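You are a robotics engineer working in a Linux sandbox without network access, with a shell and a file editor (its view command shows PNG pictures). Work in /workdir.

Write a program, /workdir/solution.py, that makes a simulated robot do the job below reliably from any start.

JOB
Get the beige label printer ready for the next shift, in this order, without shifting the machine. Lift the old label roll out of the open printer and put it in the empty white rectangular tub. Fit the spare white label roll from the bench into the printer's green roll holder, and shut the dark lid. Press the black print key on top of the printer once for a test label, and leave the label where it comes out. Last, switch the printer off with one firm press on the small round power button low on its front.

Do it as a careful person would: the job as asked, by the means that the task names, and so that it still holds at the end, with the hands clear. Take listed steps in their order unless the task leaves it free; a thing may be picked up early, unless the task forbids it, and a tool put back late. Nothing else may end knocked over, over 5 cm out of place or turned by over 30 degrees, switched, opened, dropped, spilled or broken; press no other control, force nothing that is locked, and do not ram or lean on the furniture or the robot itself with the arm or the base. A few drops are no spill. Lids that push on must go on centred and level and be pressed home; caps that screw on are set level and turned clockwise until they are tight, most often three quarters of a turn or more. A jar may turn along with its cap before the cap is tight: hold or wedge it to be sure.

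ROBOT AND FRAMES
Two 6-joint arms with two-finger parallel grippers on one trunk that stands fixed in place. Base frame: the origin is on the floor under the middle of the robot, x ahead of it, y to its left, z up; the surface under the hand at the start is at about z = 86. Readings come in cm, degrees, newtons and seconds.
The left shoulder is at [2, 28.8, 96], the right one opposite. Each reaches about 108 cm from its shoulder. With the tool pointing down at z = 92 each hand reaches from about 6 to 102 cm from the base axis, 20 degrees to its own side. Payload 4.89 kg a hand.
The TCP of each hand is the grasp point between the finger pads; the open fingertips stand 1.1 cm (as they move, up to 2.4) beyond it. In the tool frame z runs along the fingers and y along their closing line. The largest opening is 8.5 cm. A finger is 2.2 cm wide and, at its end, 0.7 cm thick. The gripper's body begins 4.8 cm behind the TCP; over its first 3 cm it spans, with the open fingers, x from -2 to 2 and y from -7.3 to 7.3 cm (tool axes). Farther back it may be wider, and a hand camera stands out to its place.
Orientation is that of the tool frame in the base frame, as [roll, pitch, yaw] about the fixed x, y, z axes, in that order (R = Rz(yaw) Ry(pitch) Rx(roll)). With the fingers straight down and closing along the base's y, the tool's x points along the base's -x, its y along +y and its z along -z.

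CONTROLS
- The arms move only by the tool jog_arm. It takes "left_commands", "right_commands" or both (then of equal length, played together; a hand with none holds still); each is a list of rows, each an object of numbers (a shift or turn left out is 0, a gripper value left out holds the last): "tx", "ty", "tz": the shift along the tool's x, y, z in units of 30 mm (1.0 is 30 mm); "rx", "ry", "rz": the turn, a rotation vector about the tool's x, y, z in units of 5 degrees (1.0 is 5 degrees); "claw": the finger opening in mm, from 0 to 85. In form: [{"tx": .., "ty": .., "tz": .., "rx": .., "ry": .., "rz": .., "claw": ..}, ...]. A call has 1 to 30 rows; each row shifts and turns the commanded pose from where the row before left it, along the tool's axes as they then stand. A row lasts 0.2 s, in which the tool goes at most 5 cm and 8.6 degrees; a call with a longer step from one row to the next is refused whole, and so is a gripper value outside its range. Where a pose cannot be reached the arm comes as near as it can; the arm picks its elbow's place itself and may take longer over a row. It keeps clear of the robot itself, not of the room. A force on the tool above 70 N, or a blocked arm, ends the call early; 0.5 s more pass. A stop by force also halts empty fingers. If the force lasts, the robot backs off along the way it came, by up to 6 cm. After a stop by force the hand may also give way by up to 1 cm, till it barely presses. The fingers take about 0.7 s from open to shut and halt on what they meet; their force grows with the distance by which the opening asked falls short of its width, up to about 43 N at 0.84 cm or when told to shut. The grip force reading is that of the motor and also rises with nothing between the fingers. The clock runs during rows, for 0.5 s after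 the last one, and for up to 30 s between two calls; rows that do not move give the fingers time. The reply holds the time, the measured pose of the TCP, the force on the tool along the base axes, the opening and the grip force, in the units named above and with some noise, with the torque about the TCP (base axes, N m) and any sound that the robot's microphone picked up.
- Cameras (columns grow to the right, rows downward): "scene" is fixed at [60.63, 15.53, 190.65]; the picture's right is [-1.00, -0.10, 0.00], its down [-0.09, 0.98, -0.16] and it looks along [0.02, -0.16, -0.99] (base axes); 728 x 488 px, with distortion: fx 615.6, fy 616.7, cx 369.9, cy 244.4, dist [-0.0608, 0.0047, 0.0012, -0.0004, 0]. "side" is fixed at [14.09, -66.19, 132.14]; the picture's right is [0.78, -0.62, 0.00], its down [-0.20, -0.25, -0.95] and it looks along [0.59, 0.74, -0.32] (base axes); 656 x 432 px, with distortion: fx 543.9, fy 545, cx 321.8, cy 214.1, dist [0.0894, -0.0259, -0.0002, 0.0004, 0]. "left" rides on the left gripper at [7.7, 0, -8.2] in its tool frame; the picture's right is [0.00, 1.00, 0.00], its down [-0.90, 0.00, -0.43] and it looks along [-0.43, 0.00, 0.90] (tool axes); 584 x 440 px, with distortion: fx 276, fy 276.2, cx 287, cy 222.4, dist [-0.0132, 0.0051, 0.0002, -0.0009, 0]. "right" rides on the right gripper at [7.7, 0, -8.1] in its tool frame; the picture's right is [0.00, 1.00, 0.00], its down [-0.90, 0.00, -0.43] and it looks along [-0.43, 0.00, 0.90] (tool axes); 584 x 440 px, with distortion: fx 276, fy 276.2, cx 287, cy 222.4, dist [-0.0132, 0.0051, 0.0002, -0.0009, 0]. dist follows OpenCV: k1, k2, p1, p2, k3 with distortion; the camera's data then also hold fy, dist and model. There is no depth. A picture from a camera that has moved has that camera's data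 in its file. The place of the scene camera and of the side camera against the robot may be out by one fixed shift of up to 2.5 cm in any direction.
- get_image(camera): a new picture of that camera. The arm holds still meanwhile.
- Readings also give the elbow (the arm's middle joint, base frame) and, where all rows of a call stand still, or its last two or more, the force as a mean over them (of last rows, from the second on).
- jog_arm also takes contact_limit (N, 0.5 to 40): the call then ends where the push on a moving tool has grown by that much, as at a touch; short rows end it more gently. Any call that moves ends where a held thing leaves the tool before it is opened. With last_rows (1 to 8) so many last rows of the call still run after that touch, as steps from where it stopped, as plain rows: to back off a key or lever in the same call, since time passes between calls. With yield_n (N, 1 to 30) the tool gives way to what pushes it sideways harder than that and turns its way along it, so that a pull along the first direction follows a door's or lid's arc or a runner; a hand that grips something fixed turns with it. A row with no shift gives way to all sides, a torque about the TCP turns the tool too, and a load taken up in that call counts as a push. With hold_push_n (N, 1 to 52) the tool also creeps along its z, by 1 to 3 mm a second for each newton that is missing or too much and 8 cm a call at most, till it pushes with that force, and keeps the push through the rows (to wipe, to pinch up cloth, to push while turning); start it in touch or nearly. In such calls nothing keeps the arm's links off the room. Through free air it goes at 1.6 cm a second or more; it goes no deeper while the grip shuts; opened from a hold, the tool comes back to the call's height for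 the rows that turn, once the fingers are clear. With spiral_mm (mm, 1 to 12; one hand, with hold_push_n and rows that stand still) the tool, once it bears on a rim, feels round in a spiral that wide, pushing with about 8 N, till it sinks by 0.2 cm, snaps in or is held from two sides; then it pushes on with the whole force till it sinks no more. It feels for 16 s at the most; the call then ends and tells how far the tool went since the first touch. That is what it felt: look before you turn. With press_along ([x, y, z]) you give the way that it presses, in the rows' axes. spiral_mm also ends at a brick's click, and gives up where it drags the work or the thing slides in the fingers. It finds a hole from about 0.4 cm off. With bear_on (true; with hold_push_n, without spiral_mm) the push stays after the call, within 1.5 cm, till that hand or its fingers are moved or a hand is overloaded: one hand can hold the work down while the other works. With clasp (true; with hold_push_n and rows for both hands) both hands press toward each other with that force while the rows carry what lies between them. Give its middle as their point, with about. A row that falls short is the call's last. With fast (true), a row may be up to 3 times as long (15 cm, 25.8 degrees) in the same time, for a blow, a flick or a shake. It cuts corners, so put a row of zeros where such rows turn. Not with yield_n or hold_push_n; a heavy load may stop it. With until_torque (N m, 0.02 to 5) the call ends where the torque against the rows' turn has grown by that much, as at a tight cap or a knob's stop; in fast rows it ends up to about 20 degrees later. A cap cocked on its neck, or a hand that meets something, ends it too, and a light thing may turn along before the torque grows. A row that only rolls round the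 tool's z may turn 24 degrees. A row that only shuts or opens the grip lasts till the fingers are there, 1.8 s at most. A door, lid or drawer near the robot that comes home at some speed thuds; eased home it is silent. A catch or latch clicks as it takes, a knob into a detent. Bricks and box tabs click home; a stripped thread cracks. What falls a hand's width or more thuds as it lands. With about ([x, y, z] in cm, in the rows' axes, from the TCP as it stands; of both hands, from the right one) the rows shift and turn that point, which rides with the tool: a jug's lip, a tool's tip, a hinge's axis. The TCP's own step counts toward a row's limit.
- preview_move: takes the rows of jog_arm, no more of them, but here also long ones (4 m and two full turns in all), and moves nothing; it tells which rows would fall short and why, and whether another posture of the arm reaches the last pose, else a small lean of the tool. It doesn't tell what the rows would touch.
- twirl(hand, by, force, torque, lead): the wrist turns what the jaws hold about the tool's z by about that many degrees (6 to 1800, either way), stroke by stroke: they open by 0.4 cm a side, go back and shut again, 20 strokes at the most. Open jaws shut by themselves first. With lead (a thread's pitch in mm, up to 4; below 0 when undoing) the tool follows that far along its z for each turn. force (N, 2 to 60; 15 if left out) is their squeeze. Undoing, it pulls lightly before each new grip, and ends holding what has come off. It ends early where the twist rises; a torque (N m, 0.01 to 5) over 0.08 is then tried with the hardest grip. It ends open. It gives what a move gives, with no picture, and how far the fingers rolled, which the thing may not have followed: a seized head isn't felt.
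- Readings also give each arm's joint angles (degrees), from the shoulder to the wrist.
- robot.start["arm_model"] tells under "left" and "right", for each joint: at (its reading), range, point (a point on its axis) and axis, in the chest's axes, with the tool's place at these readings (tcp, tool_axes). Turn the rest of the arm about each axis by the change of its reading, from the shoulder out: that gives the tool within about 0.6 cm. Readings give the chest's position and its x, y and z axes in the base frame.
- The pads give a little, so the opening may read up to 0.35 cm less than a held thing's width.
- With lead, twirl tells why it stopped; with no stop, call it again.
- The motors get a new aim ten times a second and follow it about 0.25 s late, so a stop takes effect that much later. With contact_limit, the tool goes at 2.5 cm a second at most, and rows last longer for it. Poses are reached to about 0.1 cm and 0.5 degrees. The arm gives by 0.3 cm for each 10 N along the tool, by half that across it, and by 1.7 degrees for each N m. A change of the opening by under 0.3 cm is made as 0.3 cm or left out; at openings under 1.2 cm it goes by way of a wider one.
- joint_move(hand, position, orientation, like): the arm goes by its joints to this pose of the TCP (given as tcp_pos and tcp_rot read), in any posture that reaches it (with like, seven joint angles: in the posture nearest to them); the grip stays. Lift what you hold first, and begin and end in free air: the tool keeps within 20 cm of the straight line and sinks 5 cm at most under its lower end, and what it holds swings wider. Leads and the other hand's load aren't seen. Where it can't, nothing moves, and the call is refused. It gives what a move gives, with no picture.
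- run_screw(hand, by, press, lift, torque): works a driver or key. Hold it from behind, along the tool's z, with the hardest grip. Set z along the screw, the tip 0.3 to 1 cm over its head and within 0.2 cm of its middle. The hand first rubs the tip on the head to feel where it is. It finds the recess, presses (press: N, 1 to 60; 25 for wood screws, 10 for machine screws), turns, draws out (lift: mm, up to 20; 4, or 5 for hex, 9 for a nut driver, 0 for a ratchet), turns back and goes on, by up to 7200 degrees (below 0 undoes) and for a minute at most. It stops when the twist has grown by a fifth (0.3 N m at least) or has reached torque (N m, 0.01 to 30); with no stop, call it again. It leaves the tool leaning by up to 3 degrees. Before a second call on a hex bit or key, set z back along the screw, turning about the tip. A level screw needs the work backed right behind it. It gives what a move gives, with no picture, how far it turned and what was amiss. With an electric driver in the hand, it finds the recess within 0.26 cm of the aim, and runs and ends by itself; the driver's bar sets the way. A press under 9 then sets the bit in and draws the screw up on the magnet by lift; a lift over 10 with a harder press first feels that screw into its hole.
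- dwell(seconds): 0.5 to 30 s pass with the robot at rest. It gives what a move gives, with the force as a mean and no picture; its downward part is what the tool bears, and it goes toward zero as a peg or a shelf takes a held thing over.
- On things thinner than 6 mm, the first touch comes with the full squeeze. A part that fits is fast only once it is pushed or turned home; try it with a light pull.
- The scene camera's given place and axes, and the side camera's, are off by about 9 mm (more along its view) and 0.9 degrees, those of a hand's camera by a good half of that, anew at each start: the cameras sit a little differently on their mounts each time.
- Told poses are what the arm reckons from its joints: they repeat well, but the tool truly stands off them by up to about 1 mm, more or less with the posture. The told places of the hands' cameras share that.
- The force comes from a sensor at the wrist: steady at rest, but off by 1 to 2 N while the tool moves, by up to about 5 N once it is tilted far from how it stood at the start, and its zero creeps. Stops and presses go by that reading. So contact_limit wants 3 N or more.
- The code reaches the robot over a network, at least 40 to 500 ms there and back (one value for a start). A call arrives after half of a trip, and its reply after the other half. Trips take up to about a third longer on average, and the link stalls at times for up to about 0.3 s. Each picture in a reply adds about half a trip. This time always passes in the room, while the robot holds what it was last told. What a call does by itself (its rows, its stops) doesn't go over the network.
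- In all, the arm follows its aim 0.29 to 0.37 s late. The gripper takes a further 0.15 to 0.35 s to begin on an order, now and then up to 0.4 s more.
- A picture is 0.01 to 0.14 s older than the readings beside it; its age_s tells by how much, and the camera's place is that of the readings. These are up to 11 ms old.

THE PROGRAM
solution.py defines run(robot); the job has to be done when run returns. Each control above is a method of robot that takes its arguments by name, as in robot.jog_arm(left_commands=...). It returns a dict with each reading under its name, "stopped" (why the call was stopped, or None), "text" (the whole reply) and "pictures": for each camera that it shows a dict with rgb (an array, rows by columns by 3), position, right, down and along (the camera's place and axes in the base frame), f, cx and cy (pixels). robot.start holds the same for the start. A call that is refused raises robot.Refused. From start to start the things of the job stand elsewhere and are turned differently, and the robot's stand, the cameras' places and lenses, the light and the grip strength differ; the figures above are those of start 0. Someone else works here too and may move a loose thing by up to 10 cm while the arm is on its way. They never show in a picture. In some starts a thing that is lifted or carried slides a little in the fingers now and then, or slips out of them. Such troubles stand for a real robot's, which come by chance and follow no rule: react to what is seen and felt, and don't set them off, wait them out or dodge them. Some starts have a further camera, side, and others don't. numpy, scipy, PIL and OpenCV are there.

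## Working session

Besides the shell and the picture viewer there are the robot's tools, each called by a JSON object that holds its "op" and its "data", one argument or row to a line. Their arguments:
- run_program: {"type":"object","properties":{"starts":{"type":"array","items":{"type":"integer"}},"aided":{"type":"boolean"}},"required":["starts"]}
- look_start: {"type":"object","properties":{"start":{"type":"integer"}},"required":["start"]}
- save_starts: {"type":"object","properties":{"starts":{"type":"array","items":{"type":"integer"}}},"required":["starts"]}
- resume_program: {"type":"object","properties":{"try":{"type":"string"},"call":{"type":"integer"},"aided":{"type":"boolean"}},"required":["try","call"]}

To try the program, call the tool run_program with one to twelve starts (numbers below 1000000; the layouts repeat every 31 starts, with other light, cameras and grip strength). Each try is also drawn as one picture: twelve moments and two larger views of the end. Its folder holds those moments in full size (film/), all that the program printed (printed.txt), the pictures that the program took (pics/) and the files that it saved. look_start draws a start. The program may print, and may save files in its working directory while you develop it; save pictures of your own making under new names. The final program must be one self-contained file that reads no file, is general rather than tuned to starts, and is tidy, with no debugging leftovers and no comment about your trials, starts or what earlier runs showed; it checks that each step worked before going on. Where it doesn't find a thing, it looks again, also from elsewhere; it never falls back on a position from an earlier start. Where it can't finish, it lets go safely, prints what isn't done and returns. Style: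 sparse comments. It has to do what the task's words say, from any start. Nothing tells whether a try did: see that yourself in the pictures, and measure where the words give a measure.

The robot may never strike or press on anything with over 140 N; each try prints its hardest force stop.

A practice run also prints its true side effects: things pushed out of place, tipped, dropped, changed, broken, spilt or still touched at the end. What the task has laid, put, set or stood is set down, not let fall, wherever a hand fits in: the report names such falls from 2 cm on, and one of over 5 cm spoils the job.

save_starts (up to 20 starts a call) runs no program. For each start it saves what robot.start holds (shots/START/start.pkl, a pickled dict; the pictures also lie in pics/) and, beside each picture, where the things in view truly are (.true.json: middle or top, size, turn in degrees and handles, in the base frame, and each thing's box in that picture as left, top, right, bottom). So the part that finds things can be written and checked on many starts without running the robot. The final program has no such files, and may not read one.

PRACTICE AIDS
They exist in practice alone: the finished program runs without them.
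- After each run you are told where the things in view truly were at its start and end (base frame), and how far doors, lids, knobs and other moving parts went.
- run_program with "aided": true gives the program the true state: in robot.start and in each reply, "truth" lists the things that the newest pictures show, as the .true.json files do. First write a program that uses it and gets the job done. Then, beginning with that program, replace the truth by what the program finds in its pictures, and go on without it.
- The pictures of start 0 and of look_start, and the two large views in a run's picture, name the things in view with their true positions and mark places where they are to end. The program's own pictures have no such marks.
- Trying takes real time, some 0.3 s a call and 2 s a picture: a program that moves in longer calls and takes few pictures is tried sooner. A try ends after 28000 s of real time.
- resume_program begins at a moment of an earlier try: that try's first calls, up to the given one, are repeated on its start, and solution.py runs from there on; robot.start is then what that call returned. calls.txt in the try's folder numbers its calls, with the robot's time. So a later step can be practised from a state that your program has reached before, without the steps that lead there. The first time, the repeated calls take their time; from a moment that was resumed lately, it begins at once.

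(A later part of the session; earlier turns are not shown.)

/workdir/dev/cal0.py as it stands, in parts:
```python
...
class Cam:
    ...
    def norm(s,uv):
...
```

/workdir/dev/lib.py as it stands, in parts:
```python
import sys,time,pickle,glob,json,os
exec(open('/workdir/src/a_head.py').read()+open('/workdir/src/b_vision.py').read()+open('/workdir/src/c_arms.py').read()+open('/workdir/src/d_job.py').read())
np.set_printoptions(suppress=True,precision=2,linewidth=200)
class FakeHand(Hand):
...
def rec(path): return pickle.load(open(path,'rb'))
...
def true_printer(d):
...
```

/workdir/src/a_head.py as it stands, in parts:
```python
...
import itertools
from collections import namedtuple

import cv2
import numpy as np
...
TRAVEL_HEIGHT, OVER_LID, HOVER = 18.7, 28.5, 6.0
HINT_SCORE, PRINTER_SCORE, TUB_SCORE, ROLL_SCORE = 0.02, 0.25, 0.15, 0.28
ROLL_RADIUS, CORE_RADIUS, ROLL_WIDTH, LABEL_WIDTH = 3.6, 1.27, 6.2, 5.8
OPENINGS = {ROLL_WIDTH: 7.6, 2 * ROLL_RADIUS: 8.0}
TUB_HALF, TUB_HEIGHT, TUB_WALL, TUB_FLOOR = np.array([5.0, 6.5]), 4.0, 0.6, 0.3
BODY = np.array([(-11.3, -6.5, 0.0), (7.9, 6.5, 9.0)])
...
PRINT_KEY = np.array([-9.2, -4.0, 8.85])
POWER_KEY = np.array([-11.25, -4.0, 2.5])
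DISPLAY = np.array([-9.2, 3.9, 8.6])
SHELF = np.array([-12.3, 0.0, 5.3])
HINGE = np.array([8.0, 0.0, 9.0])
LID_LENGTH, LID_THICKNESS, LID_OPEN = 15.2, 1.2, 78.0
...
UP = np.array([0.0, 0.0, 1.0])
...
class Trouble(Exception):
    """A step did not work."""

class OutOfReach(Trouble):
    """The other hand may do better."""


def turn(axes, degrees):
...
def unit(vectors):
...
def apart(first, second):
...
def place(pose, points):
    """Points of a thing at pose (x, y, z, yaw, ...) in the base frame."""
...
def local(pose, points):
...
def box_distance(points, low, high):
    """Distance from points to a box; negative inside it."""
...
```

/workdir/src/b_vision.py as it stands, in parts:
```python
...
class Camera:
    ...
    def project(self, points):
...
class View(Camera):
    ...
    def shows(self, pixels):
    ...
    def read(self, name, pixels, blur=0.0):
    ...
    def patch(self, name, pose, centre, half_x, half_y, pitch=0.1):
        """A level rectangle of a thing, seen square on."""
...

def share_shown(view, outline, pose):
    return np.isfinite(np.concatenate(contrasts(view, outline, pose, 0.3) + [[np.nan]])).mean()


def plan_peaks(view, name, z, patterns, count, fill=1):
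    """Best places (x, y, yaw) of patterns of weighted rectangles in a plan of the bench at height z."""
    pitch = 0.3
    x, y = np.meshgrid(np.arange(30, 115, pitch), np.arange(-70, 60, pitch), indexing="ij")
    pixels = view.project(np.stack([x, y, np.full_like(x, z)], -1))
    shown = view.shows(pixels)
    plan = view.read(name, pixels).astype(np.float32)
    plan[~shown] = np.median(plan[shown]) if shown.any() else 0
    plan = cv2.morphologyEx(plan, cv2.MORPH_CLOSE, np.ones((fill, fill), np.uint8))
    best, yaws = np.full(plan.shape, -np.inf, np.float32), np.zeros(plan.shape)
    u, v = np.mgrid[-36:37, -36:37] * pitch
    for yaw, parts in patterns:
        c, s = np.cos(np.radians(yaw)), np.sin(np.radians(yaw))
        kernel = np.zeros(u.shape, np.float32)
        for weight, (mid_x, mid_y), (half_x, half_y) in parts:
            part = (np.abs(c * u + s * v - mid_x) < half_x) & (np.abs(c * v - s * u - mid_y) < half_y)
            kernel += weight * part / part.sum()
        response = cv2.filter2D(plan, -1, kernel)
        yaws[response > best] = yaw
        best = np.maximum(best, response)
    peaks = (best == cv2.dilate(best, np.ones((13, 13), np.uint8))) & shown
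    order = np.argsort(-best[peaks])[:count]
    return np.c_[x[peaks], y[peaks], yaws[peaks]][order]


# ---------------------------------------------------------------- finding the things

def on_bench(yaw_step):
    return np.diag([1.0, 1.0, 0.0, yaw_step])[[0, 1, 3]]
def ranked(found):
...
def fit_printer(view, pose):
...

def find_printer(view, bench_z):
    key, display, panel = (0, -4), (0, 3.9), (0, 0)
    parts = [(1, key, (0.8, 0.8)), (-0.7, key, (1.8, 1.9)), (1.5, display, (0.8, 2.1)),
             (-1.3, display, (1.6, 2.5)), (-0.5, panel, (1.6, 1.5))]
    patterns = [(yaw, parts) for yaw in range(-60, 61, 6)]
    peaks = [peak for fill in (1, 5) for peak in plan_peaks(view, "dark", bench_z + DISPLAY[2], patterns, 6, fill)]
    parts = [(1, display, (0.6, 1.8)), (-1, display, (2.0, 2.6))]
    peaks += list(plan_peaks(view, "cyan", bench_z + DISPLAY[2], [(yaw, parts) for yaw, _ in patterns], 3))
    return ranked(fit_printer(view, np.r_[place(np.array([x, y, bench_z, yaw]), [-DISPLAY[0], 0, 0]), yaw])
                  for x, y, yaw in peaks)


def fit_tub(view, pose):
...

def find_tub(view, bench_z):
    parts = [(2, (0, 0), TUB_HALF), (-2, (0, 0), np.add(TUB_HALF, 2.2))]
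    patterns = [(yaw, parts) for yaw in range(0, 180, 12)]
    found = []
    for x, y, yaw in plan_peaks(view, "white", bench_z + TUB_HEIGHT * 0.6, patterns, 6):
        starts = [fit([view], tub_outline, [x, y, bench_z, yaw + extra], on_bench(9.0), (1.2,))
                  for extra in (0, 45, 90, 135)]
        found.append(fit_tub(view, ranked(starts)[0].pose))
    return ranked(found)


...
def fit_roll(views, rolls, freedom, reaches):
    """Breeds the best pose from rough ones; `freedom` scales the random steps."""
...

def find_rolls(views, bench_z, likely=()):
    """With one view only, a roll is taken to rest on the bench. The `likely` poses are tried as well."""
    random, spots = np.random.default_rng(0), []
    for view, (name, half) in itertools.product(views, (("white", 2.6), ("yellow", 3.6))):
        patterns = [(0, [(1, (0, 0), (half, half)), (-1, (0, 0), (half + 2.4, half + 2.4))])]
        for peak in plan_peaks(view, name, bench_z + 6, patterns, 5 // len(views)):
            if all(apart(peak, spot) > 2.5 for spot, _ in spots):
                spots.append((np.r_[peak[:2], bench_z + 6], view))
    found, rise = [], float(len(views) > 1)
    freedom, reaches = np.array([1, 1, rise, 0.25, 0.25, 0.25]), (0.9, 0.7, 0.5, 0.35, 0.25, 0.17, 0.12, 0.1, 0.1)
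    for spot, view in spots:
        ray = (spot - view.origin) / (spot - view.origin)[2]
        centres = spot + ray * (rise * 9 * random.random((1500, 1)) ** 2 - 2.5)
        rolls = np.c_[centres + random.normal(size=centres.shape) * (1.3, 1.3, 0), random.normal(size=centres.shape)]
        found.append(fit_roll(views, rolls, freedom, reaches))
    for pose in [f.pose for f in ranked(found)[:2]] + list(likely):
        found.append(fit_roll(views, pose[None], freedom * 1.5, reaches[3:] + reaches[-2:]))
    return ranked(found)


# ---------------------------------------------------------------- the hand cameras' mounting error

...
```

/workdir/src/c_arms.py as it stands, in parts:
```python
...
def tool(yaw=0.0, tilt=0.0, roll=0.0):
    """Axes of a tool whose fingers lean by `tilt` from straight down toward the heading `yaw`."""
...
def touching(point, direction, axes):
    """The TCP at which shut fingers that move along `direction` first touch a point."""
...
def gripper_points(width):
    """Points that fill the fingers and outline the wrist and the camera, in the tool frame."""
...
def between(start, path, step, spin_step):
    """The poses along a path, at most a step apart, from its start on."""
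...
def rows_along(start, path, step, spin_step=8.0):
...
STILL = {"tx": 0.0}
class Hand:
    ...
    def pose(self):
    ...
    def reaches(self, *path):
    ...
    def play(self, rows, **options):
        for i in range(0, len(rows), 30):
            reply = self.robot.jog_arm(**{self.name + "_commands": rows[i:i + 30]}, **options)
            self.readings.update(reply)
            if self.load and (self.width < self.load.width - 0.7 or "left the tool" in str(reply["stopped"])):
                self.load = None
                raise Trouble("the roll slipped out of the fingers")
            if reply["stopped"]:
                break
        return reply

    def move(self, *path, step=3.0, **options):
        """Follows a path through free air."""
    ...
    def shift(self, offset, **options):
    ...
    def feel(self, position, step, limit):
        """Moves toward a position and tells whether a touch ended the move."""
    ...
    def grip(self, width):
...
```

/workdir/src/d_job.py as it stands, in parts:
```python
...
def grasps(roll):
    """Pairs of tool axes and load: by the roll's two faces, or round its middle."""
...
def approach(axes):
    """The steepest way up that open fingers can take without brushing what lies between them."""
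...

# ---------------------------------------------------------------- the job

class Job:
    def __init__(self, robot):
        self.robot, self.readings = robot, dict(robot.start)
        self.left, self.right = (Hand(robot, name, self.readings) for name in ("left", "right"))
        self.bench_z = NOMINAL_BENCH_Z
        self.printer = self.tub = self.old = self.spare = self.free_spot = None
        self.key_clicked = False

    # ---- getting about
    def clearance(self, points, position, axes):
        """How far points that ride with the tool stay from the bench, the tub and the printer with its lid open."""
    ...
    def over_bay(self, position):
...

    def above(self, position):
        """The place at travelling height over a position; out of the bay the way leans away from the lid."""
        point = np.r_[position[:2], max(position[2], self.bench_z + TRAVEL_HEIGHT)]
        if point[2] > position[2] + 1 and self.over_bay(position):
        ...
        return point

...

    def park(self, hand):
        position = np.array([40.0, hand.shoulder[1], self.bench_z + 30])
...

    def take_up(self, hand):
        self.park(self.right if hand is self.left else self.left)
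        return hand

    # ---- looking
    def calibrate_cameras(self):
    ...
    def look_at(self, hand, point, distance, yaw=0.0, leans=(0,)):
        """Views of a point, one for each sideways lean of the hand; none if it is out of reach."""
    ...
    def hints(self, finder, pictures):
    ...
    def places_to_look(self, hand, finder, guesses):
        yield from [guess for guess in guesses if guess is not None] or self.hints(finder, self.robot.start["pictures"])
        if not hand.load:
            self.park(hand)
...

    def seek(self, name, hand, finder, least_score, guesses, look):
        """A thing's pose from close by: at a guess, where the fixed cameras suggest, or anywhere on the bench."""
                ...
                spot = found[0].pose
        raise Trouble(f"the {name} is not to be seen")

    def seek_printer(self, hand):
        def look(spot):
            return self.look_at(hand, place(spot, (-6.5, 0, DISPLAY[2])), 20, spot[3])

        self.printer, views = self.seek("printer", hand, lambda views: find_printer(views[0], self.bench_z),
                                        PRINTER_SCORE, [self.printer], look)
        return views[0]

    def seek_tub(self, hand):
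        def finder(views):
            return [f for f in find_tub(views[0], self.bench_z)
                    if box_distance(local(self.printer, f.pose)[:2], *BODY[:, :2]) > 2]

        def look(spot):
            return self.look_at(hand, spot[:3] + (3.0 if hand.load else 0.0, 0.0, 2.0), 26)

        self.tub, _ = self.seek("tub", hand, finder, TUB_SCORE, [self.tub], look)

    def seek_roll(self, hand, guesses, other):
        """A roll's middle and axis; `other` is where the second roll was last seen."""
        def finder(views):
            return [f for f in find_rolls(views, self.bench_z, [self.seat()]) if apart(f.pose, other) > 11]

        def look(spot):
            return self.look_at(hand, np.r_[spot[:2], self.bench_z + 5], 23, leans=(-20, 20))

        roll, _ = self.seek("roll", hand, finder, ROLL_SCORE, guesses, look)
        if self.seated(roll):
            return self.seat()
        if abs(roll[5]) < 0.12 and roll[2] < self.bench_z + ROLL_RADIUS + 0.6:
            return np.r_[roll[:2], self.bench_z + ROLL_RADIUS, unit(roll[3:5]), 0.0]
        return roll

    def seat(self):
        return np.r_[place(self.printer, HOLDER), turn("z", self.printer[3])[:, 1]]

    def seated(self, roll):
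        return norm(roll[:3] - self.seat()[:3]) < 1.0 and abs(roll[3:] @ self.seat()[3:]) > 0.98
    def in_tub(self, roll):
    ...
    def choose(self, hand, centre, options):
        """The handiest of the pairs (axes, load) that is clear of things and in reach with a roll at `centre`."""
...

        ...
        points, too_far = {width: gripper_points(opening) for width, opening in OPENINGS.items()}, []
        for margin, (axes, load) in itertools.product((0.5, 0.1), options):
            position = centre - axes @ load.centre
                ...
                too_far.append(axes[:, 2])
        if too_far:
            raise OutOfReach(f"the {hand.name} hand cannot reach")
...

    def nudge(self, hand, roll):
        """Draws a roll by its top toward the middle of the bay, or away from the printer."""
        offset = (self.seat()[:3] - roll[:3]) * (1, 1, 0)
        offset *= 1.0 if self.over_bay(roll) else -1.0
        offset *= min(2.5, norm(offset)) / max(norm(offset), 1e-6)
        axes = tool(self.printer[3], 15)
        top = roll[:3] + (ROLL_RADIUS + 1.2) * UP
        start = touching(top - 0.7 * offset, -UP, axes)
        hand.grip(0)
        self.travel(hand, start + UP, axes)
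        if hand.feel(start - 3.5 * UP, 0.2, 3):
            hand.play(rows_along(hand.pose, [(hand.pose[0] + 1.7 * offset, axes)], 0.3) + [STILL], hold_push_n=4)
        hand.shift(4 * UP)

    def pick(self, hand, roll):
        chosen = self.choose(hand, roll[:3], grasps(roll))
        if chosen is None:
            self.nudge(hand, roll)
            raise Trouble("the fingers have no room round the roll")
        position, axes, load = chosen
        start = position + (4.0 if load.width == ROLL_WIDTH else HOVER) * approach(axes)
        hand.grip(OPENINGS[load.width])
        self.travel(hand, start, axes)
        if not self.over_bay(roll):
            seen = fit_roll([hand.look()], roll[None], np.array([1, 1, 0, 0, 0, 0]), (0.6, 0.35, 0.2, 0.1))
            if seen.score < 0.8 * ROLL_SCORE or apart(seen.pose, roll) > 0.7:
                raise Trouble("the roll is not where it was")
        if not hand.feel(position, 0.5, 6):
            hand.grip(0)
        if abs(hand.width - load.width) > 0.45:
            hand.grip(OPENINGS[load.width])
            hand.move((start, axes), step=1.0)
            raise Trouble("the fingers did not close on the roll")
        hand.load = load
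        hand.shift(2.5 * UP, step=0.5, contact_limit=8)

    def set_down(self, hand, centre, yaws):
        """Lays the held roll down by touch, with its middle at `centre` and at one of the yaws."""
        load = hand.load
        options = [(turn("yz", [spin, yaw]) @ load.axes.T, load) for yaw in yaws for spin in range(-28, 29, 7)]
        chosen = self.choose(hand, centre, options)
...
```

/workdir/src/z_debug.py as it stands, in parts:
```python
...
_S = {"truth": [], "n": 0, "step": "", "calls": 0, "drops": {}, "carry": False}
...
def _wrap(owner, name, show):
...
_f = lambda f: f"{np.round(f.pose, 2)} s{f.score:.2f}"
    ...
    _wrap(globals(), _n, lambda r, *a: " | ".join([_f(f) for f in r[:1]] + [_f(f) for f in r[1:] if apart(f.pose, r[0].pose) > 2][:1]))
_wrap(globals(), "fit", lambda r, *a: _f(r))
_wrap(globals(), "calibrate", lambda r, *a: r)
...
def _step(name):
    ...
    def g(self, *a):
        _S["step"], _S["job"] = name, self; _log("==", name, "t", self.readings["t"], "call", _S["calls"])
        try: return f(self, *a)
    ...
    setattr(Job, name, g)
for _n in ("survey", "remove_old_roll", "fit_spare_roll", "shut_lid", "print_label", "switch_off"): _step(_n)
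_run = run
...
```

View /workdir/view/m.png

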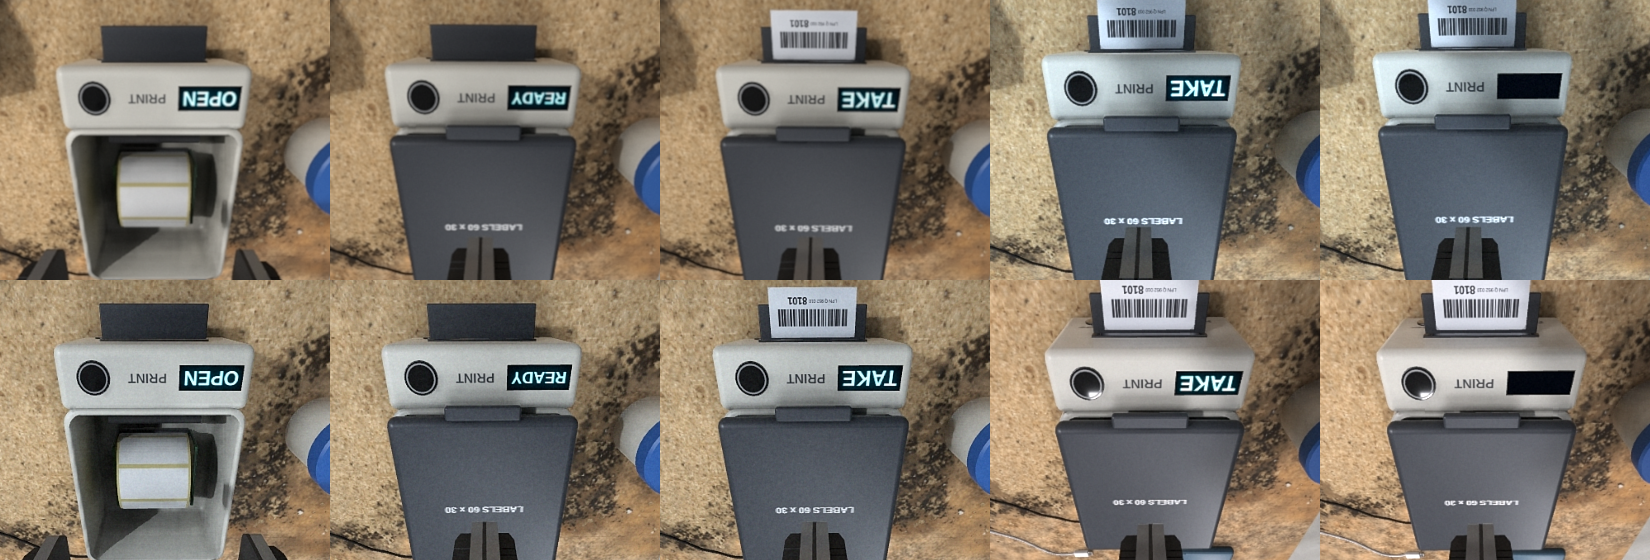

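```bash
cd /workdir && python3 - <<'E'
v=open('src/b_vision.py').read()
v=v.replace("def find_printer(view, bench_z):","def find_printer(view, bench_z, likely):")
v=v.replace('''    return ranked(fit_printer(view, np.r_[place(np.array([x, y, bench_z, yaw]), [-DISPLAY[0], 0, 0]), yaw])
                  for x, y, yaw in peaks)''','''    poses = [np.r_[place(np.array([x, y, bench_z, yaw]), [-DISPLAY[0], 0, 0]), yaw] for x, y, yaw in peaks]
    return ranked(fit_printer(view, pose) for pose in poses + likely)


def darker_than_panel(view, printer, centre, half_x, half_y, percentile):
    panel = np.median(view.patch("dark", printer, (DISPLAY[0], -0.5, DISPLAY[2]), 1.2, 1.5))
    return np.percentile(view.patch("dark", printer, centre, half_x, half_y), percentile) - panel


def lid_covers_bay(view, printer):
    return darker_than_panel(view, printer, (-1.5, 0, HINGE[2] + LID_THICKNESS), 3, 3, 30) > 0.08


def label_is_out(view, printer):
    return darker_than_panel(view, printer, SHELF + 0.5 * UP, 0.7, 2.2, 40) < 0.55


def display_is_lit(view, printer):
    return darker_than_panel(view, printer, DISPLAY, 0.55, 1.7, 10) < 0.6''')
v=v.replace("def find_tub(view, bench_z):","def find_tub(view, bench_z, likely):")
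v=v.replace('''    found = []
    for x, y, yaw in plan_peaks(view, "white", bench_z + TUB_HEIGHT''','''    found = [fit_tub(view, pose) for pose in likely]
    for x, y, yaw in plan_peaks(view, "white", bench_z + TUB_HEIGHT''')
v=v.replace('''def find_rolls(views, bench_z, likely=()):
    """With one view only, a roll is taken to rest on the bench. The `likely` poses are tried as well."""''','''def find_rolls(views, bench_z, likely):
    """With one view only, a roll is taken to rest on the bench."""''').replace("+ list(likely):","+ likely:")
v=v.replace('''# ---------------------------------------------------------------- the hand cameras' mounting error''','''def bare_place(view, near):
    """A point of the bench with room round it, not far from `near`, and how much room."""
    pitch = 0.5
    x, y = np.meshgrid(np.arange(-16, 16, pitch), np.arange(-20, 20, pitch), indexing="ij")
    points = near + np.stack([x, y, 0 * x], -1)
    pixels = view.project(points)
    bare = view.shows(pixels) & (view.read("cool", pixels, 2) + view.read("yellow", pixels, 2) < 0.5)
    room = cv2.distanceTransform(np.pad(bare, 1).astype(np.uint8), cv2.DIST_L2, 5)[1:-1, 1:-1] * pitch
    best = np.unravel_index(np.argmax(np.minimum(room, 9.0) - 0.1 * np.hypot(x, y)), room.shape)
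    return points[best], room[best]


# ---------------------------------------------------------------- the hand cameras' mounting error''')
v=v.replace("# ---------------------------------------------------------------- finding the things\n","# ---------------------------------------------------------------- finding the things\n# Each finder lists what it found, best first; it tries the `likely` poses besides its own search.\n")
a=v.index("def share_shown("); b=v.index("def plan_peaks("); v=v[:a]+v[b:]
open('src/b_vision.py','w').write(v)

j=open('src/d_job.py').read()
j=j.replace('''        self.printer = self.tub = self.old = self.spare = self.free_spot = None
        self.key_clicked = False
''','''        self.printer = self.tub = self.old = self.spare = self.last_place = None
''')
a=j.index("    def above("); b=j.index("    def park(")
j=j[:a]+'''    def in_front(self, point, x):
        """The point, drawn forward to at most x in the printer's frame."""
        return point - max(local(self.printer, point)[0] - x, 0) * turn("z", self.printer[3])[:, 0]

    def above(self, points, position, axes):
        """The pose at travelling height over a pose, drawn forward where the open lid overhangs it."""
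        top = np.r_[position[:2], max(position[2], self.bench_z + (OVER_LID if self.printer is None else TRAVEL_HEIGHT))]
        if self.printer is None or top[2] < position[2] + 0.5:
            return top, axes
        tops = [top - shift * turn("z", self.printer[3])[:, 0] for shift in range(5)]
        return max(tops, key=lambda point: min(self.clearance(points, point, axes), 0.7)), axes

    def travel(self, hand, position, axes):
        """Up, across and down again; a roll leaves the bay over its side wall rather than over the keys."""
        points = gripper_points(hand.width)
        start, goal = self.above(points, *hand.pose), self.above(points, position, axes)
        way = [start, goal]
        if hand.load and self.over_bay(start[0]) and not self.over_bay(position):
            beside = local(self.printer, start[0])[0], np.copysign(9.0, local(self.printer, position)[1]), TRAVEL_HEIGHT
            way.insert(1, (place(self.printer, beside), start[1]))
        if self.printer is not None and min(self.clearance(points, *pose) for pose in between(start, way, 2, 10)[1:] or way) < 0.3:
            way = [start, *[(self.in_front(point, -13), turned) for point, turned in (start, goal)], goal]
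        hand.move(*way, (position, axes), step=2.0 if hand.load else 3.5)

'''+j[b:]
j=j.replace('''    def take_up(self, hand):
        self.park(self.right if hand is self.left else self.left)
        return hand
''','''    def other(self, hand):
        return self.right if hand is self.left else self.left

    def clear_away(self, hand):
        if hand.load:
            self.lay_aside(hand)
        self.park(hand)
''')
j=j.replace('''        yield from [guess for guess in guesses if guess is not None] or self.hints(finder, self.robot.start["pictures"])
''','''        yield from guesses or self.hints(finder, self.robot.start["pictures"])
''')
j=j.replace('''        raise Trouble(f"the {name} is not to be seen")''','''        raise OutOfReach(f"the {name} is not to be seen")''')
a=j.index("    def seek_printer("); b=j.index("    def seat(")
j=j[:a]+'''    def seek_printer(self, hand):
        def finder(views):
            return find_printer(views[0], self.bench_z, known(self.printer))

        def look(spot):
            return self.look_at(hand, place(spot, (-6.5, 0, DISPLAY[2])), 20, spot[3])

        self.printer, views = self.seek("printer", hand, finder, PRINTER_SCORE, known(self.printer), look)
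        return views[0]

    def seek_tub(self, hand):
        def finder(views):
            return [f for f in find_tub(views[0], self.bench_z, known(self.tub))
                    if box_distance(local(self.printer, f.pose)[:2], *BODY[:, :2]) > 2]

        def look(spot):
            return self.look_at(hand, spot[:3] + (3.0 if hand.load else 0.0, 0.0, 2.0), 26)

        self.tub, _ = self.seek("tub", hand, finder, TUB_SCORE, known(self.tub), look)

    def seek_roll(self, hand, guess, other):
        """A roll's middle and axis; `other` is where the second roll was last seen."""
        def finder(views):
            return [f for f in find_rolls(views, self.bench_z, [self.seat()]) if apart(f.pose, other) > 11]

        def look(spot):
            return self.look_at(hand, np.r_[spot[:2], self.bench_z + 5], 23, leans=(-20, 20))

        roll, _ = self.seek("roll", hand, finder, ROLL_SCORE, known(self.last_place, guess), look)
        self.last_place = None
        if self.seated(roll):
            return self.seat()
        if abs(roll[5]) < 0.12 and roll[2] < self.bench_z + ROLL_RADIUS + 0.6:
            return np.r_[roll[:2], self.bench_z + ROLL_RADIUS, unit(roll[3:5]), 0.0]
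        return roll

'''+j[b:]
j=j.replace('''# ---------------------------------------------------------------- the job

''','''# ---------------------------------------------------------------- the job

def known(*poses):
    return [pose for pose in poses if pose is not None]


''')
a=j.index("        for margin, (axes, load) in itertools"); b=j.index("        if too_far:")
j=j[:a]+'''        for margin, (axes, load) in itertools.product((0.4, 0.05), options):
            position, parts = centre - axes @ load.centre, points[load.width]
            if any(axes[:, 2] @ way > 0.999 for way in too_far) or self.clearance(parts, position, axes) < margin:
                continue
            hover = position + HOVER * approach(axes), axes
            top = self.above(parts, *hover)
            if min(self.clearance(parts, *pose) for pose in (hover, top)) < margin:
                continue
            if hand.reaches(top, hover, (position, axes)):
                return position, axes, load
            too_far.append(axes[:, 2])
'''+j[b:]
a=j.index("    def nudge(")
j=j[:a]+'''    def nudge(self, hand, roll):
        """Draws a roll by its top toward the middle of the bay, or away from the printer."""
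        offset = (self.seat()[:3] - roll[:3]) * (1, 1, 0)
        offset = unit(offset) * (np.clip(norm(offset), 1.0, 2.5) if self.over_bay(roll) else -2.5)
        axes = tool(self.printer[3], 25)
        height = ROLL_RADIUS * norm(roll[3:5]) + ROLL_WIDTH / 2 * abs(roll[5])
        top = touching(roll[:3] + height * UP - 0.6 * offset, -UP, axes)
        if not hand.reaches((top + 3 * UP, axes), (top + 2 * offset, axes)):
            raise OutOfReach(f"the {hand.name} hand cannot reach")
        hand.grip(0)
        self.travel(hand, top + 1.5 * UP, axes)
        if hand.feel(top - 2.0 * UP, 0.2, 3):
            hand.play(rows_along(hand.pose, [(hand.pose[0] + 1.6 * offset, axes)], 0.3) + [STILL], hold_push_n=4)
        hand.shift(4 * UP)

    def pick(self, hand, roll):
        chosen = self.choose(hand, roll[:3], grasps(roll))
        if chosen is None:
            self.nudge(hand, roll)
            raise Trouble("the fingers had no room round the roll")
        position, axes, load = chosen
        start = position + HOVER * approach(axes)
        hand.grip(OPENINGS[load.width])
        self.travel(hand, start, axes)
        if not self.over_bay(roll):
            seen = fit_roll([hand.look()], roll[None], np.array([1, 1, 0, 0, 0, 0]), (0.6, 0.35, 0.2, 0.1))
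            if seen.score < 0.8 * ROLL_SCORE or apart(seen.pose, roll) > 0.7:
                raise Trouble("the roll is not where it was")
        if not hand.feel(position, 0.5, 6):
            hand.grip(0)
        if abs(hand.width - load.width) > 0.45:
            hand.grip(OPENINGS[load.width])
            hand.move((start, axes), step=1.0)
            raise Trouble("the fingers did not close on the roll")
        hand.load = load
        hand.shift(3 * approach(axes), step=0.5, contact_limit=9)

    def set_down(self, hand, centre, yaws):
        """Lays the held roll down by touch, with its middle at `centre` and its axis across one of the yaws."""
        load = hand.load
        options = [(turn("yz", [spin, yaw]) @ load.axes.T, load) for yaw in yaws for spin in range(-28, 29, 7)]
        chosen = self.choose(hand, centre, options)
        if chosen is None:
            raise Trouble("there is no room to set the roll down")
        position, axes, _ = chosen
        self.travel(hand, position + (HOVER + 1.5) * UP, axes)
        if not hand.feel(position + 0.7 * UP, 0.4, 6):
            hand.feel(position - 1.0 * UP, 0.1, 4)
        if hand.pose[0][2] > position[2] + 2.2:
            hand.shift(2 * UP, step=1.0)
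            raise Trouble("the roll met something on its way down")
        hand.grip(OPENINGS[load.width])
        hand.shift(HOVER * approach(axes), step=1.0)
        self.last_place = centre

    def lay_aside(self, hand):
        """Lays the held roll on bare bench in front of the printer."""
        near = place(self.printer, (-25, 0, 0))
        for view in self.look_at(hand, near + (5, 0, 0), 30):
            spot, room = bare_place(view, near)
            if room > 5.5:
                return self.set_down(hand, spot + ROLL_RADIUS * UP, (0, 180))
        raise Trouble("there is no room on the bench")

    # ---- the steps; each can be begun again from where it went wrong

    def survey(self, hand):
        self.seek_printer(hand)
        self.old = self.seat()
        self.spare = self.seek_roll(hand, None, self.old)

    def remove_old_roll(self, hand):
        if not hand.load:
            self.seek_tub(hand)
            self.seek_printer(hand)
            self.old = self.seek_roll(hand, self.old, self.spare)
            self.pick(hand, self.old)
        self.seek_tub(hand)
        self.set_down(hand, self.tub[:3] + (TUB_FLOOR + ROLL_RADIUS) * UP, self.tub[3] + np.arange(0, 360, 90))
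        self.old = self.seek_roll(hand, None, self.spare)
        self.seek_tub(hand)
        if not self.in_tub(self.old):
            raise Trouble("the old roll does not lie in the tub")

    def fit_spare_roll(self, hand):
        if not hand.load:
            self.seek_printer(hand)
            self.spare = self.seek_roll(hand, self.spare, self.old)
            self.pick(hand, self.spare)
        if hand.load.width != ROLL_WIDTH:
            self.lay_aside(hand)
            return self.fit_spare_roll(hand)
        self.set_down(hand, self.seat()[:3], self.printer[3] + np.array([0, 180]))
        self.spare = self.seek_roll(hand, None, self.old)
        if not self.seated(self.spare):
            raise Trouble("the spare roll does not sit in the holder")

    def shut_lid(self, hand):
        hand.grip(0)
        self.seek_printer(hand)
        axes = tool(self.printer[3], 40)
        edge = [HINGE + turn("y", angle) @ (-LID_LENGTH, 0, LID_THICKNESS) for angle in np.arange(self.lid_start, 15, -4)]
        arc = [(point - axes @ (1.1, 0, 0.4), axes) for point in place(self.printer, edge)]
        over = arc[0][0] + 4.5 * UP, axes
        if not hand.reaches(over, arc[0]):
            raise OutOfReach(f"the {hand.name} hand cannot reach behind the lid")
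        self.travel(hand, *over)
        self.lid_start = min(self.lid_start + 12, 112)
        hand.move(*arc, step=1.2, contact_limit=12)
        shut = touching(place(self.printer, HINGE + (-13, 0, LID_THICKNESS)), -UP, axes)
        touched = hand.feel(shut + 0.6 * UP, 0.4, 8) or hand.feel(shut - 0.6 * UP, 0.1, 6)
        height = hand.pose[0][2] - shut[2]
        hand.shift(3 * UP)
        if not touched or abs(height) > 0.5 or not lid_covers_bay(self.seek_printer(hand), self.printer):
            raise Trouble("the lid did not come down")

    def press(self, hand, position, direction):
        """One even stroke onto a key and off again."""
        axes = hand.pose[1]
        hand.move((position - 0.7 * direction, axes), contact_limit=6)
        stroke = rows_along(hand.pose, [(position + 0.6 * direction, axes)], 0.06)
        back = rows_along((position, axes), [(position - 1.2 * direction, axes)], 0.4)
        hand.play(stroke + back, contact_limit=5, last_rows=len(back))
        self.readings.update(self.robot.dwell(seconds=2))

    def print_label(self, hand):
        hand.grip(0)
        if label_is_out(self.seek_printer(hand), self.printer):
            return
        axes = tool(self.printer[3], 12)
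        position = touching(place(self.printer, PRINT_KEY), -UP, axes)
        self.travel(hand, position + 2 * UP, axes)
        self.press(hand, position, -UP)
        if not label_is_out(self.seek_printer(hand), self.printer):
            raise Trouble("no test label came out")

    def switch_off(self, hand):
        hand.grip(0)
        if not display_is_lit(self.seek_printer(hand), self.printer):
            return
        frame = turn("z", self.printer[3])
        axes = tool(self.printer[3] + 45, 50, 70)
        position = touching(place(self.printer, POWER_KEY), frame[:, 0], axes)
        way = [(position + frame @ offset, axes) for offset in ((-10, -6, 12), (-5, -3, 3), (-1.2, 0, 0))]
        self.travel(hand, *way[0])
        try:
            hand.move(*way[1:], contact_limit=6)
            self.press(hand, position, frame[:, 0])
        finally:
            hand.move(*way[1::-1])
        if display_is_lit(self.seek_printer(hand), self.printer):
            raise Trouble("the display is still lit")

    def do(self, step, hand, attempts):
        """Repeats a step until it has worked, and tells whether it did."""
        for _ in range(attempts):
            try:
                self.clear_away(self.other(hand))
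                step(hand)
                return True
            except (Trouble, self.robot.Refused) as trouble:
                print(f"Trouble: {trouble}.")
                if isinstance(trouble, Slip):
                    self.last_place = hand.pose[0]
                    hand.grip(OPENINGS[ROLL_WIDTH])
                if isinstance(trouble, OutOfReach):
                    hand = self.other(hand)
        return False

    def withdraw(self):
        for hand in sorted((self.left, self.right), key=lambda h: -h.pose[0][0]):
            with suppress(Trouble, self.robot.Refused):
                self.clear_away(hand)
            with suppress(Trouble, self.robot.Refused):
                if hand.load:
                    hand.feel(np.r_[hand.pose[0][:2], self.bench_z], 0.4, 5)
                    hand.grip(8.5)
                self.park(hand)


def run(robot):
    job = Job(robot)
    steps = [("find the printer and the spare roll", job.survey, job.left, 4),
             ("put the old roll in the tub", job.remove_old_roll, job.right, 10),
             ("fit the spare roll", job.fit_spare_roll, job.left, 10),
             ("shut the lid", job.shut_lid, job.left, 4),
             ("print a test label", job.print_label, job.left, 3),
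             ("switch the printer off", job.switch_off, job.left, 3)]
    job.calibrate_cameras()
    while steps and job.do(*steps[0][1:]):
        steps.pop(0)
    job.withdraw()
    print("Not done: " + "; ".join(step[0] for step in steps) if steps else "The printer is ready and switched off.")
'''
j=j.replace('''        self.printer = self.tub = self.old = self.spare = self.last_place = None
''','''        self.printer = self.tub = self.old = self.spare = self.last_place = None
        self.lid_start = LID_OPEN + 10
''')
open('src/d_job.py','w').write(j)
h=open('src/a_head.py').read()
h=h.replace('''class OutOfReach(Trouble):''','''class Slip(Trouble):
    """A roll has left the fingers."""


class OutOfReach(Trouble):''').replace("from collections import namedtuple\n","from collections import namedtuple\nfrom contextlib import suppress\n")
open('src/a_head.py','w').write(h)
c=open('src/c_arms.py').read()
c=c.replace('raise Trouble("the roll slipped','raise Slip("the roll slipped')
open('src/c_arms.py','w').write(c)
d=open('src/z_debug.py').read()
d=d.replace('_wrap(globals(), "fit", lambda r, *a: _f(r))','''_wrap(globals(), "fit_roll", lambda r, *a: _f(r))
_wrap(globals(), "darker_than_panel", lambda r, *a: f"{a[-1]} {r:.2f}")
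_wrap(globals(), "bare_place", lambda r, *a: r)''')
d=d.replace('for _n in ("survey",','for _n in ("calibrate_cameras", "nudge", "lay_aside", "survey",').replace('_S["step"], _S["job"] = name, self;','_S["step"], _S["job"] = (_S["step"] if name in ("nudge", "lay_aside") else name), self;')
open('src/z_debug.py','w').write(d)
E
cat > dev/t18.py <<'E'
exec(open('dev/lib.py').read())
for r in sorted(glob.glob('runs/01[34]_*')):
    F=sorted(glob.glob(r+'/v*.pkl'))
    if len(F)<26 or 'start12' in r: continue
    o=[]
    for f in F[-5:]:
        d=rec(f); d['load']=None; v=FakeHand(d).look()
        P=find_printer(v,d['bench'],[true_printer(d)+(.2,.2,0,0)])[0]; p=P.pose
        o.append(f"{P.score:.2f} l{darker_than_panel(v,p,(-1.5,0,10.2),3,3,30):5.2f} s{darker_than_panel(v,p,SHELF+.5*UP,.7,2.2,40):5.2f} d{darker_than_panel(v,p,DISPLAY,.55,1.7,10):5.2f}")
    print(f'{r[10:]:7s}',' | '.join([o[0],o[1],o[3],o[4]]))
E
python3 dev/t18.py; python3 dev/t14.py
```

```text
tart1   0.82 l-0.01 s 1.08 d-0.00 | 0.82 l 0.53 s 1.00 d 0.02 | 0.45 l 0.53 s-0.01 d-0.09 | 0.05 l 1.24 s 0.42 d 0.31
tart2   0.67 l 0.03 s 1.04 d 0.03 | 0.62 l 0.54 s 0.95 d 0.01 | 0.55 l 0.51 s 0.01 d-0.09 | 0.08 l-0.46 s-0.76 d 0.97
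tart3   0.66 l 0.02 s 1.03 d 0.01 | 0.64 l 0.50 s 0.92 d-0.02 | 0.58 l 0.53 s 0.04 d-0.14 | 0.58 l 0.53 s 0.06 d 2.24
tart4   0.82 l-0.01 s 1.05 d-0.01 | 0.85 l 0.52 s 0.97 d 0.01 | 0.60 l 0.55 s-0.01 d-0.10 | 0.59 l 0.52 s-0.03 d 2.22
tart10  0.47 l 0.01 s 1.06 d 0.02 | 0.47 l 0.49 s 0.97 d 0.00 | 0.49 l 0.51 s 0.02 d-0.09 | 0.49 l 0.51 s 0.02 d 2.34
tart13  0.62 l-0.00 s 1.05 d 0.04 | 0.61 l 0.56 s 0.96 d 0.05 | 0.42 l 0.54 s 0.02 d-0.04 | 0.45 l 0.54 s 0.02 d 2.42
tart14  0.56 l 0.01 s 1.07 d-0.01 | 0.52 l 0.46 s 0.97 d-0.02 | 0.61 l 0.50 s 0.01 d-0.12 | 0.60 l 0.50 s-0.00 d 2.36
tart15  0.43 l-0.02 s 1.05 d 0.05 | 0.45 l 0.56 s 0.96 d 0.05 | 0.88 l 0.55 s-0.02 d-0.09 | 0.80 l 0.56 s-0.01 d 2.29
tart16  0.78 l 0.00 s 1.02 d-0.00 | 0.73 l 0.57 s 0.93 d 0.01 | 0.56 l 0.54 s-0.01 d-0.06 | 0.02 l 0.52 s-0.05 d 2.36
tart5   0.52 l 0.02 s 1.06 d 0.01 | 0.48 l 0.51 s 0.95 d 0.04 | 0.60 l 0.41 s 0.31 d-0.22 | 0.64 l 0.41 s 0.28 d 2.18
tart6   0.74 l 0.01 s 1.03 d 0.01 | 0.74 l 0.53 s 0.95 d 0.05 | 0.87 l 0.53 s 0.07 d-0.12 | 0.83 l 0.52 s 0.08 d 2.25
tart7   0.83 l 0.01 s 1.06 d-0.03 | 0.83 l 0.53 s 0.98 d 0.03 | 0.79 l 0.53 s-0.01 d-0.14 | 0.84 l 0.53 s-0.00 d 2.34
tart8   0.82 l 0.03 s 1.03 d-0.01 | 0.77 l 0.53 s 0.94 d 0.04 | 0.60 l 0.38 s 0.29 d-0.30 | 0.61 l 0.41 s 0.28 d 2.04
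tart9   0.91 l-0.00 s 1.10 d 0.01 | 0.87 l 0.46 s 1.01 d-0.00 | 0.59 l 0.48 s 0.02 d-0.10 | 0.58 l 0.49 s 0.02 d 2.40
seat right [-0.8  0.   8. ] z [ 0.41  0.   -0.91] y [0. 1. 0.] [0.8 0.  3.6] 6.2 clear 0.55 0.3
seat left [-0.3  0.   7.9] z [ 0.17  0.   -0.98] y [0. 1. 0.] [0.3 0.  3.5] 6.2 clear 0.69 0.2
s11 None 3.2
s11 None 3.2
V+ right [-0.1  0.7  7.9] z [ 0.19  0.23 -0.95] y [-0.98  0.13 -0.16] [ 1.4 -0.   1. ] 7.2 clear 0.07 2.0
V+ left [-0.1  0.7  7.9] z [ 0.17  0.06 -0.98] y [ 0.98 -0.13  0.16] [-1.2  0.   1.3] 7.2 clear 0.07 2.0
V- right [-0.  -0.7  8.1] z [ 0.18  0.14 -0.97] y [0.95 0.23 0.21] [ 0.9 -0.2  1.6] 7.2 clear 0.12 1.7
V- left [-0.  -0.6  8. ] z [ 0.17 -0.21 -0.96] y [0.98 0.15 0.14] [ 1.2 -0.3  1.3] 7.2 clear 0.12 1.8
x-1 None 2.8
x-1 None 2.8
x2 None 3.1
x2 None 3.2
upright right [ -1.4 -11.    3.4] z [ 0.2   0.52 -0.83] y [-0.94  0.34 -0.01] [0.  0.  0.4] 7.2 clear 1.37 0.2
upright left [ -1.4 -11.    3.4] z [ 0.2   0.52 -0.83] y [-0.94  0.34 -0.01] [0.  0.  0.4] 7.2 clear 1.37 0.3
wall right [-1.1  6.  12.7] z [ 0.3   0.26 -0.92] y [-0.95  0.   -0.31] [0.  0.  0.4] 7.2 clear 0.83 0.7
wall left [-1.3  6.1 15.8] z [ 0.17  0.   -0.98] y [0. 1. 0.] [0.3 0.  3.5] 6.2 clear 3.70 0.2
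seat right [-0.9  0.   8. ] z [ 0.5   0.   -0.87] y [0. 1. 0.] [1.  0.  3.6] 6.2 clear 0.44 0.4
seat left [-0.3  0.   7.9] z [ 0.17  0.   -0.98] y [0. 1. 0.] [0.3 0.  3.5] 6.2 clear 0.69 0.2
s11 None 3.1
s11 None 3.1
V+ right FAR 3.5
V+ left [-0.1  0.7  7.9] z [ 0.17  0.06 -0.98] y [ 0.98 -0.13  0.16] [-1.2  0.   1.3] 7.2 clear 0.07 1.9
V- right FAR 2.9
V- left [-0.  -0.6  8. ] z [ 0.17 -0.21 -0.96] y [0.98 0.15 0.14] [ 1.2 -0.3  1.3] 7.2 clear 0.12 1.7
x-1 None 2.6
x-1 None 2.7
x2 None 3.2
x2 None 3.1
upright right [ -1.4 -11.    3.4] z [ 0.2   0.52 -0.83] y [-0.94  0.34 -0.01] [0.  0.  0.4] 7.2 clear 1.37 0.2
upright left [ -1.4 -11.    3.4] z [ 0.37  0.43 -0.83] y [-0.77  0.64 -0.01] [0.  0.  0.4] 7.2 clear 0.15 1.4
wall right [-1.2  6.  12.7] z [ 0.39  0.26 -0.88] y [-0.91  0.   -0.41] [0.  0.  0.4] 7.2 clear 0.48 0.8
wall left [-1.3  6.1 15.8] z [ 0.17  0.   -0.98] y [0. 1. 0.] [0.3 0.  3.5] 6.2 clear 3.70 0.2
```

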